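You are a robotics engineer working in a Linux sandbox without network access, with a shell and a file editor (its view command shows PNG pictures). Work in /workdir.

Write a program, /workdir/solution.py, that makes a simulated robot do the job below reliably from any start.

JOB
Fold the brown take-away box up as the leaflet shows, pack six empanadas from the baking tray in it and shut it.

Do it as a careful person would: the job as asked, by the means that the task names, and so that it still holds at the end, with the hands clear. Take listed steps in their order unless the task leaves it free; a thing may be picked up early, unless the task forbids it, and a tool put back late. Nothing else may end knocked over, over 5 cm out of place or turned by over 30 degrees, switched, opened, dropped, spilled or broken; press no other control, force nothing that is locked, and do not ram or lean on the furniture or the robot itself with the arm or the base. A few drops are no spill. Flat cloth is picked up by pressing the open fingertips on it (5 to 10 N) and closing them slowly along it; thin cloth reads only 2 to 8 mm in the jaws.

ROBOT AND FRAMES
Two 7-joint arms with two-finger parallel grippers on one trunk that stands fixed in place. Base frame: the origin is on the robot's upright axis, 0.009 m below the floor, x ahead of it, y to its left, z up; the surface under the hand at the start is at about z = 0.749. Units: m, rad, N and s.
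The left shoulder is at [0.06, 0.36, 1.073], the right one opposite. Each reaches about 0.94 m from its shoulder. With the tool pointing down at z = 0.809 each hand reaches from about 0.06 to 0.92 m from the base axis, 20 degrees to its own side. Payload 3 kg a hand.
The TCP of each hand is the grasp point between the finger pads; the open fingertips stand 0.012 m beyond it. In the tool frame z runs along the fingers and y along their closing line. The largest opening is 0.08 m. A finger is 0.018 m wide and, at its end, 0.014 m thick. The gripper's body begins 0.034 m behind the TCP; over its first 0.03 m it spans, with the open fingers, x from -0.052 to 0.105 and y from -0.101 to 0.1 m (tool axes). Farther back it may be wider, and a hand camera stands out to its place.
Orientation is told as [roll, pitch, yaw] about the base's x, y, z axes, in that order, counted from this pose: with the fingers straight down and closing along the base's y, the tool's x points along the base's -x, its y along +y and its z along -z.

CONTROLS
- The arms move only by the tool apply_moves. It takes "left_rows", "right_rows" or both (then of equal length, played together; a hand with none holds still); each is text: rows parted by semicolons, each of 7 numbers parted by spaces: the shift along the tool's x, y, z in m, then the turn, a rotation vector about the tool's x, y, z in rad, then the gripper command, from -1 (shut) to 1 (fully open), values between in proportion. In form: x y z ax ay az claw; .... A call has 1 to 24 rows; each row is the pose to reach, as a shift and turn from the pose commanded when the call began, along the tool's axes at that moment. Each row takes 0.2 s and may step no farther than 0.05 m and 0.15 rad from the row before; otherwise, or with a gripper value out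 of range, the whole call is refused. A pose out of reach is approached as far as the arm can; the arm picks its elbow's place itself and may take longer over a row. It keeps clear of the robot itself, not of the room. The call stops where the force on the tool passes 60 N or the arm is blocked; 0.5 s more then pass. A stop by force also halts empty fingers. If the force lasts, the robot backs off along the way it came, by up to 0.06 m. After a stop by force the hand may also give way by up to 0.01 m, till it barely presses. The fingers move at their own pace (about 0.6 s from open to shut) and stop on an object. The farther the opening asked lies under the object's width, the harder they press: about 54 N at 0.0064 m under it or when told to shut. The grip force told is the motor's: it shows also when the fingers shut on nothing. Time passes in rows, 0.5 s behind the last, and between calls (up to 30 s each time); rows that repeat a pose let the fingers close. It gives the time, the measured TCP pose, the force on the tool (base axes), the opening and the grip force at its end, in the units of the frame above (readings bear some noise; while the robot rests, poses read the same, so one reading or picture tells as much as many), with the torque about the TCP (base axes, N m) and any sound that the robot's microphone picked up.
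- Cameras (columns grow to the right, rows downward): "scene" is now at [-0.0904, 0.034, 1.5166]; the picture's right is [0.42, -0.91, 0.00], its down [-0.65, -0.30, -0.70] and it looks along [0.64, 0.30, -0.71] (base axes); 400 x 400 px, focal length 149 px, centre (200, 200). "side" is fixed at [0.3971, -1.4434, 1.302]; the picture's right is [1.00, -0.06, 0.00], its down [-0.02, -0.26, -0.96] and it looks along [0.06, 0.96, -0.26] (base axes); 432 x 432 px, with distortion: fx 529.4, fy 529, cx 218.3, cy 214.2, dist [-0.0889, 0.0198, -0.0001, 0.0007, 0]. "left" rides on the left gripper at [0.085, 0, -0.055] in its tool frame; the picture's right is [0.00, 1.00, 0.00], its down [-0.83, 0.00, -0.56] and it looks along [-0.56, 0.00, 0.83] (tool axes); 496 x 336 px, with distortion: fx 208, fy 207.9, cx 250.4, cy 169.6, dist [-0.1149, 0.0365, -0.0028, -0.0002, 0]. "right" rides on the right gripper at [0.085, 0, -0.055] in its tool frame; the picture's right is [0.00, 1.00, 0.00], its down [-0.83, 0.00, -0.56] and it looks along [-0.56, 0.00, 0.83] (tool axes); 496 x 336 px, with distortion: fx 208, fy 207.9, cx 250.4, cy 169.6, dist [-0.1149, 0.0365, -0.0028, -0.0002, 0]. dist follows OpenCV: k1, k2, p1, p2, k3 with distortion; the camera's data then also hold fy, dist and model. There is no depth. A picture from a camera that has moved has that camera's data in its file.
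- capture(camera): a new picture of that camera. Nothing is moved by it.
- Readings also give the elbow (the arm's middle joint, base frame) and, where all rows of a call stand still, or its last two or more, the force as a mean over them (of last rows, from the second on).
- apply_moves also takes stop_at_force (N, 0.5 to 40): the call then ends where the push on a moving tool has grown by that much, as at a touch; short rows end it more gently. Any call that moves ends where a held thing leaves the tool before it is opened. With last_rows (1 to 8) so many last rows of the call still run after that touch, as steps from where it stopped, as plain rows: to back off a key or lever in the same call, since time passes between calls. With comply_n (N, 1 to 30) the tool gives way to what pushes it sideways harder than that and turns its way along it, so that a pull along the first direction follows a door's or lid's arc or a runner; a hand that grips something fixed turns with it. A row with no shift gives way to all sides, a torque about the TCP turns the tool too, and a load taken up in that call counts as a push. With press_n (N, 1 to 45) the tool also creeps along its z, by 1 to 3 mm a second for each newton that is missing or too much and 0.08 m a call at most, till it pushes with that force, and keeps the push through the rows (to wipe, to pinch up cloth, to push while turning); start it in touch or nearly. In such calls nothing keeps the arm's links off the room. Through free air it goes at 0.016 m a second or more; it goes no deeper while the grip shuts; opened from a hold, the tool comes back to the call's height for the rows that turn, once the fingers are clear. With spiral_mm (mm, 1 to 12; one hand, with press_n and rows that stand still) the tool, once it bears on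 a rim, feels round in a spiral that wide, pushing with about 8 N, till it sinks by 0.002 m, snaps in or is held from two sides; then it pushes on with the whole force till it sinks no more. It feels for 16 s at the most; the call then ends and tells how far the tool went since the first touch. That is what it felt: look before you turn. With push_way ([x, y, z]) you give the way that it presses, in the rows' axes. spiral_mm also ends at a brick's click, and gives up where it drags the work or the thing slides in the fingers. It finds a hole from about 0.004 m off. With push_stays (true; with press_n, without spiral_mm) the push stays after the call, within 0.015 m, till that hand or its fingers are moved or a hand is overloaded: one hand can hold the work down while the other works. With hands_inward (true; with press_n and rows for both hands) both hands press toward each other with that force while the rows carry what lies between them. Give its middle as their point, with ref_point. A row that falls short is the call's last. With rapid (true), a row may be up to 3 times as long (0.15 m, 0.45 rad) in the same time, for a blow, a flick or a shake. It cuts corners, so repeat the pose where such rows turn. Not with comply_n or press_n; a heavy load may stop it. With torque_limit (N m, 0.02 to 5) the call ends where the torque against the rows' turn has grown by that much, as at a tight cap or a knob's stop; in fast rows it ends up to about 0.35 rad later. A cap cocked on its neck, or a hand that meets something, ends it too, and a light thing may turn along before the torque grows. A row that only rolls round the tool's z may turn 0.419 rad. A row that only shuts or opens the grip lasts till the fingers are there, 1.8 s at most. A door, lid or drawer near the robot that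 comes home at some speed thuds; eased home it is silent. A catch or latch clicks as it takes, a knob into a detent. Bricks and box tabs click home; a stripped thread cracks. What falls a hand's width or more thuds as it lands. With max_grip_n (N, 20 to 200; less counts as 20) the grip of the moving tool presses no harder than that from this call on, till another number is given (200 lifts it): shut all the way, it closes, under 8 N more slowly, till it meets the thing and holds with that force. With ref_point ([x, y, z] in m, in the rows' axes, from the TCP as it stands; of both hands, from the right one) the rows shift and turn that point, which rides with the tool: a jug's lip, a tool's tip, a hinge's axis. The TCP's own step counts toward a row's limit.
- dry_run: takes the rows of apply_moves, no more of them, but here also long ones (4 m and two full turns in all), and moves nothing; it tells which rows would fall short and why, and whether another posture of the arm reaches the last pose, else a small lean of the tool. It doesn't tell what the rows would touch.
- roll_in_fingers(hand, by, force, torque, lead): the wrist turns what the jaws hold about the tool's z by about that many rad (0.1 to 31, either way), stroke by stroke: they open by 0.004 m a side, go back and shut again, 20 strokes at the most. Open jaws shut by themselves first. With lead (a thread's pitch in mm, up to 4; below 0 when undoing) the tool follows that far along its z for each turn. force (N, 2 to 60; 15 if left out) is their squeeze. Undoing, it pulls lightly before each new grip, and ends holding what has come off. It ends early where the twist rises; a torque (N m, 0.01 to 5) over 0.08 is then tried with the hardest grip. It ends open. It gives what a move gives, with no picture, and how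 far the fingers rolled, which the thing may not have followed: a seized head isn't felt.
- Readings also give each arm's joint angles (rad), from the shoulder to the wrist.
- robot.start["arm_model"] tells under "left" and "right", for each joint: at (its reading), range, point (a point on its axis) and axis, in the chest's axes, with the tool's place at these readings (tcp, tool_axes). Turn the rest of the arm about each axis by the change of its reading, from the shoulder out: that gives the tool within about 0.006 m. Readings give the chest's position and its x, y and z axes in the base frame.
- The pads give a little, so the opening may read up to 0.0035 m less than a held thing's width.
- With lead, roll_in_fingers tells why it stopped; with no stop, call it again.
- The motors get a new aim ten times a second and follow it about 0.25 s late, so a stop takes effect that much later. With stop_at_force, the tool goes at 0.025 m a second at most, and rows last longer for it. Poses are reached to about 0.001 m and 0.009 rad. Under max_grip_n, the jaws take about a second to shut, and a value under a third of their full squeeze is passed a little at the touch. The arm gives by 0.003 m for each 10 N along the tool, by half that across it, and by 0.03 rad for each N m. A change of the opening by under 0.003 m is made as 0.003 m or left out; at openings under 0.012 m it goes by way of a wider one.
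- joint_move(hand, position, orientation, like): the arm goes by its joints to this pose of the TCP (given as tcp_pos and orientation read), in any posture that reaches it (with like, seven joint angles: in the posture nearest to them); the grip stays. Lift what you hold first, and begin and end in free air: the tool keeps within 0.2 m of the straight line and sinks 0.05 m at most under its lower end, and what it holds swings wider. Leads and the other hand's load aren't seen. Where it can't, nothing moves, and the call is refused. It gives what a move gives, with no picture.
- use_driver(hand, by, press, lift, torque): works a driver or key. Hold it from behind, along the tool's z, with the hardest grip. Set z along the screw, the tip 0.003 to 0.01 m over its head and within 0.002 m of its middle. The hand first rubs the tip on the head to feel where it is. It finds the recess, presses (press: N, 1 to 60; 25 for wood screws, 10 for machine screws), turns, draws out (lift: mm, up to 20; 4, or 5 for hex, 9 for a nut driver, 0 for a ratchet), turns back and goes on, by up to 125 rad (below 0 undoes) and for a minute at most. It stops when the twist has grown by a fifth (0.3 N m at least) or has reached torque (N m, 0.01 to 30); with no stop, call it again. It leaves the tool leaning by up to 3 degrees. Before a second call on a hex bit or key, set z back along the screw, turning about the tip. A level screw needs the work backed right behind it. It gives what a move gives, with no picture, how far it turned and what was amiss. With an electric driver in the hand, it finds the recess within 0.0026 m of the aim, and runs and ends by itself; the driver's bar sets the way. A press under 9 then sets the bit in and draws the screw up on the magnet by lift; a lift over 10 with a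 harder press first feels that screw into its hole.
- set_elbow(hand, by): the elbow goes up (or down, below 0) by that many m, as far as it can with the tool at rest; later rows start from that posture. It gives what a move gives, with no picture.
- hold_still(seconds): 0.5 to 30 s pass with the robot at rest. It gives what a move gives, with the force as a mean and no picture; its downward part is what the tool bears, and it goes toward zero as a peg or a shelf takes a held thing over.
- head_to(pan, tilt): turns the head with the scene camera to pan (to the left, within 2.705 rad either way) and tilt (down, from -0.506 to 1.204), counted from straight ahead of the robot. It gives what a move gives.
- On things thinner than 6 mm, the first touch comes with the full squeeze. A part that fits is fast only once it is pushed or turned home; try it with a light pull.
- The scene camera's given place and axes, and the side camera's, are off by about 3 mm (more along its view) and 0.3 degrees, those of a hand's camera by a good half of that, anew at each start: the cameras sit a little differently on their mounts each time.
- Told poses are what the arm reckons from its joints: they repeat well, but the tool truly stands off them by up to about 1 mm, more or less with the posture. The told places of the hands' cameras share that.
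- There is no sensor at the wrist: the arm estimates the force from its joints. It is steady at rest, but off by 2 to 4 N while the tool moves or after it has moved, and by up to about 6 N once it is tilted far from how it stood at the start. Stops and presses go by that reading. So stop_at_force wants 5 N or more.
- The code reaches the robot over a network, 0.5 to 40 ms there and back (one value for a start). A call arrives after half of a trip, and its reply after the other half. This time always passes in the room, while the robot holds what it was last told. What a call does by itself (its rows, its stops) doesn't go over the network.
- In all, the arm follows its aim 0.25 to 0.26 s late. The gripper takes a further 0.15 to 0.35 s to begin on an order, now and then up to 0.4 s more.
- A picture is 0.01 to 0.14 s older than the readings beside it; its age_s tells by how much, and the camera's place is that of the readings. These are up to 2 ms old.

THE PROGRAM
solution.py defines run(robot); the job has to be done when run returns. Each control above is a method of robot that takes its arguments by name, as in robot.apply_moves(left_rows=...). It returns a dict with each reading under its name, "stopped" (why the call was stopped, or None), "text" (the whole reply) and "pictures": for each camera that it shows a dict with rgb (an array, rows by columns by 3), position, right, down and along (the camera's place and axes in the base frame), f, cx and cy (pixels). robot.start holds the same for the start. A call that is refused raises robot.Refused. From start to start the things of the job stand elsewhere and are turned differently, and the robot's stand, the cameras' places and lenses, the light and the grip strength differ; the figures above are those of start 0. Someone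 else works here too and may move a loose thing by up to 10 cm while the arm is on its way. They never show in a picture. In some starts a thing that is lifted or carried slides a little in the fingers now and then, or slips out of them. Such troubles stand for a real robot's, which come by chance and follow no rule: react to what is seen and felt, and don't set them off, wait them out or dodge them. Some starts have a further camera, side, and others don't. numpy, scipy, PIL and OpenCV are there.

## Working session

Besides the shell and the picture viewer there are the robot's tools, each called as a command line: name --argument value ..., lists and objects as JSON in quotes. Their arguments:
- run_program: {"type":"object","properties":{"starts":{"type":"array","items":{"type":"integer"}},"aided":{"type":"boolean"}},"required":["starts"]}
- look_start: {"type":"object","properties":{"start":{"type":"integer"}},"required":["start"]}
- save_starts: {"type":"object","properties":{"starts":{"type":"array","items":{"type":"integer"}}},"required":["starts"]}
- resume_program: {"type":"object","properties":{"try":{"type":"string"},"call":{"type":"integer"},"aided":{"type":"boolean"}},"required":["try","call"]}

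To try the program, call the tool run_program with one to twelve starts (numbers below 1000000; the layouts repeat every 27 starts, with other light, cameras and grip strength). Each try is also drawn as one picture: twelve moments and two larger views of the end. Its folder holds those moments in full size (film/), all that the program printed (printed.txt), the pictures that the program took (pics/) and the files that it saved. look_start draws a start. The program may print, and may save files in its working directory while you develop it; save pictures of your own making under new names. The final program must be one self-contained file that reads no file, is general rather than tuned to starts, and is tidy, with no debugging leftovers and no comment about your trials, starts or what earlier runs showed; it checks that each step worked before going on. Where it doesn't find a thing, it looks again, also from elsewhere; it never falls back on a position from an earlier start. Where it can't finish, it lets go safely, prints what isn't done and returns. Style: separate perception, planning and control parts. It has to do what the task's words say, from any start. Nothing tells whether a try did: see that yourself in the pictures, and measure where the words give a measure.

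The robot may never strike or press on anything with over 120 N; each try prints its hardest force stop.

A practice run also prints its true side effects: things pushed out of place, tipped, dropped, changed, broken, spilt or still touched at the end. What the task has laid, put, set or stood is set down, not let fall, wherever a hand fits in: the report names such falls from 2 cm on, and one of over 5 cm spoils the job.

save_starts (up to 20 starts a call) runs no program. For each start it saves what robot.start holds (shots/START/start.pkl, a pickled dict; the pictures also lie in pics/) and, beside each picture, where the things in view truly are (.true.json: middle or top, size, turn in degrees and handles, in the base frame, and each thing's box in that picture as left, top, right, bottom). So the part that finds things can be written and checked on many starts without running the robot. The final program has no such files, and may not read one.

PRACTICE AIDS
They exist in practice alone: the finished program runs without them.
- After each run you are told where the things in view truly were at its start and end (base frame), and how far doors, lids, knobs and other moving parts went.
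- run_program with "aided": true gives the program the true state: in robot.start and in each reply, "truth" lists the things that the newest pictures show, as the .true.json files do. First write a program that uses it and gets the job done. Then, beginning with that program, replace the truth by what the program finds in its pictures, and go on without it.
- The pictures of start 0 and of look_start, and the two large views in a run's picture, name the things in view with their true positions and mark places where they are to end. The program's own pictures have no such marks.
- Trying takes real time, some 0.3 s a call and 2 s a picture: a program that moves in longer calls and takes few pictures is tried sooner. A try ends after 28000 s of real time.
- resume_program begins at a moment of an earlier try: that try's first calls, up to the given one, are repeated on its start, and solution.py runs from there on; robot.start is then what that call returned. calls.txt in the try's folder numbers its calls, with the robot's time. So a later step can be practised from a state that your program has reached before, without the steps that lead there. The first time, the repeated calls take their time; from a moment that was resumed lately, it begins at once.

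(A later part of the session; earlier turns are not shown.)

```bash
cd /workdir && wc -l src/*.py && cat tools/g.sh tools/f.sh tools/l.sh
```

```text
    97 src/base.py
     8 src/cam.py
    92 src/dev.py
   160 src/e1.py
   159 src/s1_geometry.py
   441 src/s2_perception.py
   208 src/s3_planning.py
   203 src/s4_arms.py
   344 src/s5_fold.py
   200 src/s6_pack.py
   189 src/s7_lid.py
    75 src/s8_job.py
    11 src/x.py
    11 src/x2.py
     3 src/x3.py
    13 src/x4.py
  2214 total
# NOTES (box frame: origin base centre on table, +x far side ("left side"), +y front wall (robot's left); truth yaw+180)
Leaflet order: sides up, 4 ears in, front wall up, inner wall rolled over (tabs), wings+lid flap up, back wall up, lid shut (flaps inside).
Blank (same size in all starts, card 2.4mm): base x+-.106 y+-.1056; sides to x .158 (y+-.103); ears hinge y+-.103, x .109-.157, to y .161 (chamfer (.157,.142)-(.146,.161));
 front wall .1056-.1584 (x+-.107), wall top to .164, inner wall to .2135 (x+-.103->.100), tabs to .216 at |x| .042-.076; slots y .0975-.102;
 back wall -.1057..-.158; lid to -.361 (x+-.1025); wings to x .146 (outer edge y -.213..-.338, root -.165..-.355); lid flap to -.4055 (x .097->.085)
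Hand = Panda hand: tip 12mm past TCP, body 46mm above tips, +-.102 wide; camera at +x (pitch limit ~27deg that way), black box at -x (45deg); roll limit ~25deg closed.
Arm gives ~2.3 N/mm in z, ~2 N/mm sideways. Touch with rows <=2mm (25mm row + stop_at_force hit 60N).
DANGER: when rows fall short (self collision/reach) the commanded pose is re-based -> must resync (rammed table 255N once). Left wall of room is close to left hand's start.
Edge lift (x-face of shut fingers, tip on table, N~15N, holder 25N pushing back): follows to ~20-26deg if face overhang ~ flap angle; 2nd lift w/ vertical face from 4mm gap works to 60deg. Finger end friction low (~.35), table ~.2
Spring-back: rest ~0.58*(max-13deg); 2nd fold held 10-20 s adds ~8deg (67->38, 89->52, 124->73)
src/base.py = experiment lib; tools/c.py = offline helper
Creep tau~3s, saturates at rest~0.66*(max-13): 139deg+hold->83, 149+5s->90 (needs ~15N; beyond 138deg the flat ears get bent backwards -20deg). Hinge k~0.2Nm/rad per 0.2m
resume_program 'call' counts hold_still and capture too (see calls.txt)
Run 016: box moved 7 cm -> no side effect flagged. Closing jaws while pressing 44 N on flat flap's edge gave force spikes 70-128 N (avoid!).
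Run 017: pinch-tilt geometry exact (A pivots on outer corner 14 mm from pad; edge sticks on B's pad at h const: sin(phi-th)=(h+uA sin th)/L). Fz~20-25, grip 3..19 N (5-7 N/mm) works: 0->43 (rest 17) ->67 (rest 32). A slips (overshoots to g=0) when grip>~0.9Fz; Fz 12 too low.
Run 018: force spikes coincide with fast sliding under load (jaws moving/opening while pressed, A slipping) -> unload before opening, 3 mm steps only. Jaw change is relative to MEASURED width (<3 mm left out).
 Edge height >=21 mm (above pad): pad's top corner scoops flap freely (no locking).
Run 019/020: src/e1.py Stroke.stick (0->50/55, rest 26-28) + Stroke.fold (->136, rest 79; th=clip(.6*(phi-25),th0,25)) work. First lift needs B really ON the table at squeeze (hover 0.5 mm fails).
Run 022: e1.py ear() works (152->88); B must pass side's end wider (side may be 73deg; got 30 N). Pre-crease of inner wall goes all into H3 (141->82), H2 stays 1.
#!/bin/bash
# g.sh run from to : very compact lines
tools/f.sh $1 $2 $3 200 | sed -E 's/^#([0-9]+) ([a-z_]{3})[a-z_]*:[0-9]+ [lr]\[/\1\2[/; s/ y-?[0-9]+//; s/ +$//; s/ J .*//' | grep -v 'ang\[\|let\[\|lea\[' 
#!/bin/bash
# f.sh run_start from to
awk -F'[# ]' -v a=$2 -v b=$3 '$2>=a&&$2<=b' /workdir/runs/$1/full.txt | grep -v ' ! ' | sed -E 's/ +/ /g; s/\[ /[/g' | cut -c1-${4:-130}
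#!/bin/bash
# l.sh n : compact logs of the last n runs
for d in $(ls -d /workdir/runs/*|tail -$1); do echo "--- $(basename $d)"; python - $d <<'PY'
import sys,re
o=''
for l in open(sys.argv[1]+'/log.txt'):
    l=l.rstrip(); m=re.match(r'#\d+ (?:look|around) +([\d. ]*?) *(?:d\[ *(-?\d+) +(-?\d+) +(-?\d+)\] y(-?\d+))?(?: ([A-Za-z].*))?$',l)
    if m and float((m[1] or '1').split()[-1])>0.75 and all(abs(int(m[i] or 0))<=4 for i in (2,3,4,5)):
        for n,a,b in re.findall(r'(\S+) (-?\d+)\((-?\d+)\)',m[6] or ''):
            if n=='inn' or n[0]=='S' and int(a)>87 and 'fro' in l or n[0]=='E' and abs(int(a)-int(b))<8: continue
            o+=' %s'%a if abs(int(a)-int(b))<6 or n=='top' else ' %s:%s(%s)'%(n,a,b)
    elif ' == ' in l: o+=' |'+re.sub(r"[ ()']|== | t\d+ real\d+" if 'end' not in l else '== ','',l.replace('== ','').split(' t')[0] if 'end' not in l else l)
    elif 'left the tool' in l: o+='~'
    elif 'click, click' in l: o+=' CLICK'+l.split()[0]
    elif re.match(r'#\d+ in ',l): a,b=(x.count('(') for x in l.split('T:')); o+=' in%d'%a+('(%d)'%b if a!=b else '')
    elif 'pick True' in l: o+='+'
    elif 'slid to' in l: o+=' slid'+re.sub(r'(\.\d\d)\d*',r'\1',re.sub(r' +',' ',l.split('slid to')[1].split('miss')[0]))
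    elif 'passed its limit' in l and ' ! ' in l: o+=' !%s:%s:%sN'%(l.split()[0],l.split()[2],re.search(r'limit at (\d+)',l)[1])
    elif 'survey' in l: o+=re.sub(r' +',' ',l.split('{')[0].split('scale')[1])
    elif ' > ' in l: o+=' '+re.sub(r' \w+[-+]?=',' ',l.split(' > ')[1][10:])+';'
    else: o+='\n'+l[:170]
print(o.strip())
PY
tail -4 $d/printed.txt|cut -c1-200; done
```

```bash
cd /workdir && cat src/s1_geometry.py src/s4_arms.py src/s8_job.py
```

```text
"""Fold a take-away box, pack six empanadas in it and shut it, with two arms.

Parts: geometry (frames, the hand, the box), perception, planning, control
(arms and skills) and the job. Lengths are in metres, angles in degrees.
"""
import re
from collections import namedtuple
from contextlib import suppress
from itertools import product

import cv2
import numpy as np
from scipy import ndimage
from scipy.optimize import least_squares
from scipy.spatial.transform import Rotation

# ======================================================================
# Geometry
# ======================================================================

HANDS = ('left', 'right')
OTHER = {'left': 'right', 'right': 'left'}
DOWN = np.diag([-1.0, 1.0, -1.0])   # tool axes: fingers down, closing along y
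OPEN = 0.08                         # largest opening of the jaws
TIP = 0.012                         # fingertips beyond the TCP
FINGER = 0.014                      # a fingertip's thickness
HALF_FINGER = 0.009                 # half of a finger's width
BODY = 0.0466                       # the hand's body behind the fingertips
PAD = 0.018                         # height of a finger's pad
TABLE_GUESS = 0.749                 # the told height of the table, till it is measured

Pose = namedtuple('Pose', 'pos axes width', defaults=(None, None, None))


class Trouble(Exception):
    """A step could not be done."""


def vec(*values):
    return np.array(values, float)


def sin(degrees):
    return np.sin(np.radians(degrees))


def cos(degrees):
    return np.cos(np.radians(degrees))


def wrap(degrees):
    return (degrees + 180.0) % 360.0 - 180.0


def heading(direction):
    return np.degrees(np.arctan2(direction[1], direction[0]))


def turn(axis, degrees):
    return Rotation.from_rotvec(np.radians(degrees) * np.asarray(axis, float)).as_matrix()


def about_x(degrees):
    return turn((1, 0, 0), degrees)


def about_z(degrees):
    return turn((0, 0, 1), degrees)


def fingertips_at(point, axes, width=None):
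    return Pose(np.asarray(point, float) - axes[:, 2] * TIP, axes, width)


# The box's frame: origin on the table under the middle of its floor, +y toward
# the front wall, -y toward the lid. Panels are given as they lie in the blank.
CARD = 0.0024
SIDE_X, FRONT_Y, EAR_Y, WING_X = 0.106, 0.1056, 0.103, 0.1025
WALL, LID, WING, FLAP = 0.0524, 0.203, 0.0435, 0.0445
TOP_Y, INNER_Y, INNER_WALL = 0.1584, 0.164, 0.0551
LID_Y = -FRONT_Y - WALL
FLAP_Y = LID_Y - LID

Panel = namedtuple('Panel', 'parent hinge outward outline')


def blank_panels():
    """The panels of the blank by name, each after the one that it hangs on."""
    def mirrored(*half):
        return list(half) + [(-x, y) for x, y in reversed(half)]

    panels = {
        'floor': Panel(None, None, None, mirrored((SIDE_X, -FRONT_Y), (SIDE_X, FRONT_Y))),
        'front': Panel('floor', (0, FRONT_Y), (0, 1), mirrored((0.107, FRONT_Y), (0.107, TOP_Y))),
        'top': Panel('front', (0, TOP_Y), (0, 1), mirrored((0.104, TOP_Y), (0.104, INNER_Y))),
        'inner': Panel('top', (0, INNER_Y), (0, 1), mirrored(
            (0.103, INNER_Y), (0.100, 0.2135), (0.076, 0.2135), (0.074, 0.2168),
            (0.044, 0.2168), (0.042, 0.2135))),
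        'back': Panel('floor', (0, -FRONT_Y), (0, -1), mirrored((0.107, -FRONT_Y), (0.107, LID_Y))),
        'lid': Panel('back', (0, LID_Y), (0, -1), mirrored((WING_X, LID_Y), (WING_X, FLAP_Y))),
        'flap': Panel('lid', (0, FLAP_Y), (0, -1), mirrored((0.097, FLAP_Y), (0.085, FLAP_Y - FLAP))),
    }
    for sx in (-1, 1):
        rim = SIDE_X + WALL
        panels['side', sx] = Panel('floor', (sx * SIDE_X, 0), (sx, 0), [
            (sx * x, y) for x, y in ((SIDE_X, -EAR_Y), (rim, -EAR_Y), (rim, EAR_Y), (SIDE_X, EAR_Y))])
        panels['wing', sx] = Panel('lid', (sx * WING_X, -0.275), (sx, 0), [
            (sx * x, y) for x, y in ((WING_X, -0.165), (0.114, -0.169), (0.131, -0.187),
                                     (0.146, -0.213), (0.146, -0.338), (WING_X, -0.355))])
        for sy in (-1, 1):
            panels['ear', sx, sy] = Panel(('side', sx), (0, sy * EAR_Y), (0, sy), [
                (sx * x, sy * y) for x, y in ((0.109, EAR_Y), (0.1565, EAR_Y), (0.1565, 0.143),
                                              (0.146, 0.1615), (0.109, 0.1615))])
    return panels


PANELS = blank_panels()


def along_outline(outline, spacing):
    """Points all round a polygon, its corners among them."""
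    corners = np.array(outline, float)
    points = []
    for a, b in zip(corners, np.roll(corners, -1, 0)):
        count = int(np.ceil(np.linalg.norm(b - a) / spacing))
        points.extend(a + (b - a) * k / count for k in range(count))
    return np.array(points)


class Box:
    """Where the box is, how large it is and how far each crease is folded."""

    def __init__(self, state):
        self.state = {'scale': 1.0, **dict.fromkeys(PANELS, 0.0), **state}
        self.origin = vec(self['x'], self['y'], self['z'])
        self.axes = about_z(self['yaw'])

    def __getitem__(self, name):
        return self.state[name]

    def changed(self, values):
        return Box({**self.state, **values})

    def to_base(self, points):
        return self.origin + self['scale'] * np.asarray(points, float) @ self.axes.T

    def from_base(self, points):
        return (np.asarray(points, float) - self.origin) @ self.axes / self['scale']

    def folds(self):
        """For each panel the turn and shift that take it from the blank to its place."""
        folds = {'floor': (np.eye(3), np.zeros(3))}
        for name, panel in PANELS.items():
            if panel.parent:
                axes, shift = folds[panel.parent]
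                hinge = vec(*panel.hinge, CARD / 2)
                own = axes @ turn((panel.outward[1], -panel.outward[0], 0), self[name])
                folds[name] = (own, shift + axes @ hinge - own @ hinge)
        return folds


# ======================================================================
# Control: the arms
# ======================================================================

HOVER = 0.15    # height of the TCP over the table at which a hand travels and looks


class Arms:
    """Moves the hands through poses of the base frame and keeps the last readings."""

    def __init__(self, robot):
        self.robot = robot
        self.readings = robot.start
        self.clicks = 0
        self.aim = {hand: self.pose(hand) for hand in HANDS}
        self.idle_force = {hand: np.zeros(3) for hand in HANDS}

    def pose(self, hand):
        axes = Rotation.from_euler('xyz', self.readings[hand + '_orientation']).as_matrix() @ DOWN
        return Pose(np.array(self.readings[hand + '_tcp_pos']), axes, self.readings[hand + '_width'])

    def force(self, hand):
        return np.array(self.readings[hand + '_wrist_force']) - self.idle_force[hand]

    def grip(self, hand):
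        return self.readings[hand + '_grip_force']

    def aim_here(self, hand):
        self.aim[hand] = self.pose(hand)._replace(width=self.aim[hand].width)

    def settle(self, hand):
        """In free air: counts further moves from the measured pose, and forces from the present one."""
        self.aim_here(hand)
        self.idle_force[hand] += self.force(hand)

    def untwist(self, hand):
        """In free air: untwists the upper arm, which else swings the elbow out when the hand is drawn back."""
        pan, lift, twist, *others = self.readings[hand + '_joint angles']
        if abs(twist) > 0.3:
            with suppress(self.robot.Refused):
                self.take(self.robot.joint_move(
                    hand=hand, position=list(self.readings[hand + '_tcp_pos']),
                    orientation=list(self.readings[hand + '_orientation']),
                    like=[pan + twist * np.cos(lift), lift * np.cos(twist), 0.0, *others]))

    def wait(self, seconds):
        self.take(self.robot.hold_still(seconds=seconds))

    def take(self, reply):
        self.readings = reply
        self.clicks += sum(line.count('click') for line in reply['text'].splitlines() if 'heard' in line)

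    def rows_through(self, hand, poses, step, swing):
        rows, last = [], self.aim[hand]
        for pose in poses:
            pose = Pose(*(old if new is None else new for old, new in zip(last, pose)))
            shift, twist = pose.pos - last.pos, Rotation.from_matrix(last.axes.T @ pose.axes).as_rotvec()
            count = max(1, int(max(np.linalg.norm(shift) / step, np.linalg.norm(twist) / swing) + 0.99))
            rows += [Pose(last.pos + shift * k / count,
                          last.axes @ Rotation.from_rotvec(twist * k / count).as_matrix(), pose.width)
                     for k in range(1, count + 1)]
            last = pose
        return rows

    def move(self, hand, poses, step=0.045, swing=0.14, **options):
        """Goes through the poses; it gives False where stop_at_force ended the move early."""
        return self.move_together({hand: poses}, step, swing, **options)

    def rows_text(self, hand, rows):
        aim = self.aim[hand]
        return ';'.join(' '.join('%.5f' % value for value in (
            *(row.pos - aim.pos) @ aim.axes, *Rotation.from_matrix(aim.axes.T @ row.axes).as_rotvec(),
            np.clip(2 * row.width / OPEN - 1, -1, 1))) for row in rows)

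    def move_together(self, paths, step=0.045, swing=0.14, **options):
        while any(paths.values()):
            paths = {hand: self.rows_through(hand, poses, step, swing) for hand, poses in paths.items()}
            count = min(24, max(map(len, paths.values())))
            batches = {hand: (rows + (rows[-1:] or [self.aim[hand]]) * count)[:count] for hand, rows in paths.items()}
            texts = {hand + '_rows': self.rows_text(hand, rows) for hand, rows in batches.items()}
            self.take(self.robot.apply_moves(**texts, **options))
            stopped = self.readings['stopped'] or ''
            if 'out of reach' in self.readings['text']:
                stopped = 'a hand fell short of its aim'
            for hand, rows in batches.items():
                self.aim[hand] = rows[-1]
                if stopped:
                    self.aim_here(hand)
            if 'as much as was asked' in stopped:
                return False
            if 'left the tool' in stopped:
                row = re.search(r'row (\d+)', stopped)
                count = max(0, int(row.group(1)) - 1) if row else 0
            elif stopped:
                raise Trouble(stopped)
            paths = {hand: rows[count:] for hand, rows in paths.items()}
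        return True


class Bench:
    """The robot at the table: what it knows of the box, and moves in the box's frame."""

    def __init__(self, robot):
        self.robot = robot
        self.arms = Arms(robot)
        self.eyes = Eyes(robot, self.arms)
        self.box = self.planner = None
        self.resting = set()
        self.steps_left = []

    def survey(self):
        """Finds the blank, the table's height and edges, the tray and what else stands about."""
        for _ in range(3):
            first = [self.eyes.view(camera) for camera in (*HANDS, 'scene')]
            self.box = find_blank(first, TABLE_GUESS)
            self.planner = Planner(self.robot.start, self.box)
            for hand in ('right', 'left'):
                self.travel(hand, self.planner.survey_pose(hand, self.box))
            views = [self.eyes.view(hand) for hand in HANDS]
            self.box, agreement = fit_box(find_blank(views, TABLE_GUESS), views,
                                          {**POSE_SPREADS, 'z': 0.02, 'scale': 0.02})
            if abs(self.box['scale'] - 1) < 0.015:    # too little to be told from a change of height
                self.box, agreement = fit_box(self.box.changed({'scale': 1.0}), views, {**POSE_SPREADS, 'z': 0.02})
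            if agreement > AGREED:
                useful = [view for view in first[:2] if likeness(self.box, [view]) >= 0]
                self.planner.learn(Room(views + useful, self.box))
                return
        raise Trouble('the flat box is not found')

    def look(self, hands, unsure=None, earlier=()):
        """Finds the box afresh from where the hands are, or else from over the table's edge."""
        box, agreement = track_box(self.box, [*earlier, *map(self.eyes.view, hands)], unsure or {})
        if agreement >= AGREED:
            self.box = box
            return
        here = self.arms.aim[hands[0]]
        self.look_around(hands[:1], unsure)
        self.travel(hands[0], here)

    def glance(self, hand):
        """Finds the box afresh if the hand sees it well from where it is."""
        box, agreement = track_box(self.box, [self.eyes.view(hand)], {})
        if agreement >= AGREED:
            self.box = box

    def look_around(self, hands=HANDS, unsure=None):
        """Takes hands back to where they overlook the table and finds the box from there."""
        for hand in hands:
            self.travel(hand, self.planner.lookout_pose(hand, self.box))
        box, agreement = track_box(self.box, [self.eyes.view(hand) for hand in HANDS], unsure or {})
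        if agreement < AGREED - 0.15:
            raise Trouble('the box is lost from sight')
        self.box = box

    def in_base(self, pose):
        return Pose(None if pose.pos is None else self.box.to_base(pose.pos),
                    None if pose.axes is None else self.box.axes @ pose.axes, pose.width)

    def in_box(self, pose):
        return Pose(self.box.from_base(pose.pos), self.box.axes.T @ pose.axes, pose.width)

    def go(self, hand, *poses, **options):
        return self.arms.move(hand, [self.in_base(pose) for pose in poses], **options)

    def go_together(self, paths, **options):
        self.arms.move_together({hand: list(map(self.in_base, poses)) for hand, poses in paths.items()}, **options)

    def upright(self, hand, point, yaw):
        """Axes in the box's frame with the fingers down at this yaw, or half a turn on if that is easier."""
        place = self.box.to_base(point)
        return about_z(min(yaw, yaw + 180, key=lambda option: self.planner.wrist_yaw(
            hand, place, option + self.box['yaw'])[1])) @ DOWN

    def travel(self, hand, goal, **options):
        """Rises, then crosses to a pose of the base frame in free air, turning the wrist the way it can."""
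        self.resting.discard(hand)
        here = self.arms.aim[hand]
        top = vec(*here.pos[:2], max(here.pos[2], min(goal.pos[2], self.box['z'] + HOVER)))
        yaws = [self.planner.wrist_yaw(hand, pose.pos, heading(pose.axes[:, 1]) - 90)[0] for pose in (here, goal)]
        poses = [Pose(top), goal]
        if abs(yaws[1] - yaws[0]) > 120:
            poses.insert(1, Pose((top + goal.pos) / 2, about_z(np.mean(yaws)) @ DOWN))
        self.arms.move(hand, poses, **options)
        self.arms.untwist(hand)
        self.arms.settle(hand)

    def hover(self, hand, point, axes, width=OPEN, height=HOVER):
        self.travel(hand, self.in_base(Pose(vec(*point[:2], height), axes, width)))

    def rest(self, hand):
        if hand not in self.resting:
            self.travel(hand, self.planner.rest_pose(hand, self.box))
            self.resting.add(hand)

    def let_go(self, hand, width=OPEN):
        """Takes the load off a hand, opens it and lifts it clear."""
        here = self.arms.pose(hand)
        eased = here.pos + (0, 0, 0.003)
        top = vec(*here.pos[:2], max(eased[2], self.box['z'] + HOVER))
        self.arms.move(hand, [Pose(eased, here.axes)] * 3 + [Pose(width=width)] * 5 + [Pose(top)], 0.02)
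        self.arms.settle(hand)


# ======================================================================
# The job
# ======================================================================

Step = namedtuple('Step', 'key words action loose')     # loose: the creases that it moves, with their ranges
ATTEMPTS = 3


def job_steps(bench):
    """The leaflet's steps in their order, with the packing before the lid is shut."""
    def crease(name, words, length, enough, farthest):
        return Step(name, words, lambda: Crease(bench, name, length).fold(enough, farthest), {name: (0, 110)})

    def ears(sy, words):
        return Step(('ears', sy), words, lambda: fold_ears(bench, sy), loose_ears(sy))

    place = vec(bench.box['x'], bench.box['y'], bench.box['yaw'])[None]
    sides = sorted((-1, 1), key=lambda sx: bench.planner.shortfall(('side', sx), place, 0.004)[0])
    return [
        *(crease(('side', sx), 'fold a side up', WALL, 72, 138) for sx in sides),
        ears(1, 'fold the front ears in'),
        ears(-1, 'fold the back ears in'),
        crease('top', 'crease the inner wall', INNER_WALL, 55, 120),
        Step('front', 'lock the front wall', lambda: close_front_wall(bench), {'front': (0, 92), 'inner': (0, 96)}),
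        *(crease(('wing', sx), 'fold a wing of the lid up', WING, 48, 102) for sx in sides),
        crease('flap', 'fold the flap of the lid up', FLAP, 74, 140),
        Step('pack', 'pack the empanadas', lambda: Packer(bench).pack(), {}),
        Step('lid', 'shut the lid', lambda: Lid(bench).shut(), LOOSE_LID),
    ]


def free_hands(bench):
    """Lets go of everything and lifts both hands clear, as far as that can be done."""
    for hand in HANDS:
        try:
            bench.let_go(hand)
        except (Trouble, bench.robot.Refused) as trouble:
            print('The %s hand could not be lifted clear: %s' % (hand, trouble))


def do_step(bench, step):
    """Does a step; after a mishap it lets go, looks at the box again and tries anew."""
    for attempt in range(ATTEMPTS):
        try:
            if attempt:
                free_hands(bench)
                for hand in HANDS:
                    bench.rest(hand)
                bench.look_around(HANDS, step.loose)
            make_room(bench)
            step.action()
            return
        except Trouble as trouble:
            if attempt == ATTEMPTS - 1:
                raise
            print('Trying again to %s: %s' % (step.words, trouble))


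def run(robot):
    bench = Bench(robot)
    steps = [Step(None, 'find, fold, pack and shut the box', None, {})]
    try:
        bench.survey()
        steps = job_steps(bench)
        while steps:
            bench.steps_left = [step.key for step in steps]
            do_step(bench, steps[0])
            steps.pop(0)
        print('The box is folded, packed with six empanadas and shut.')
    except (Trouble, robot.Refused) as trouble:
        if bench.box is not None:
            free_hands(bench)
        print('Stopped: %s. Not done: %s.' % (trouble, '; '.join(step.words for step in steps)))
```

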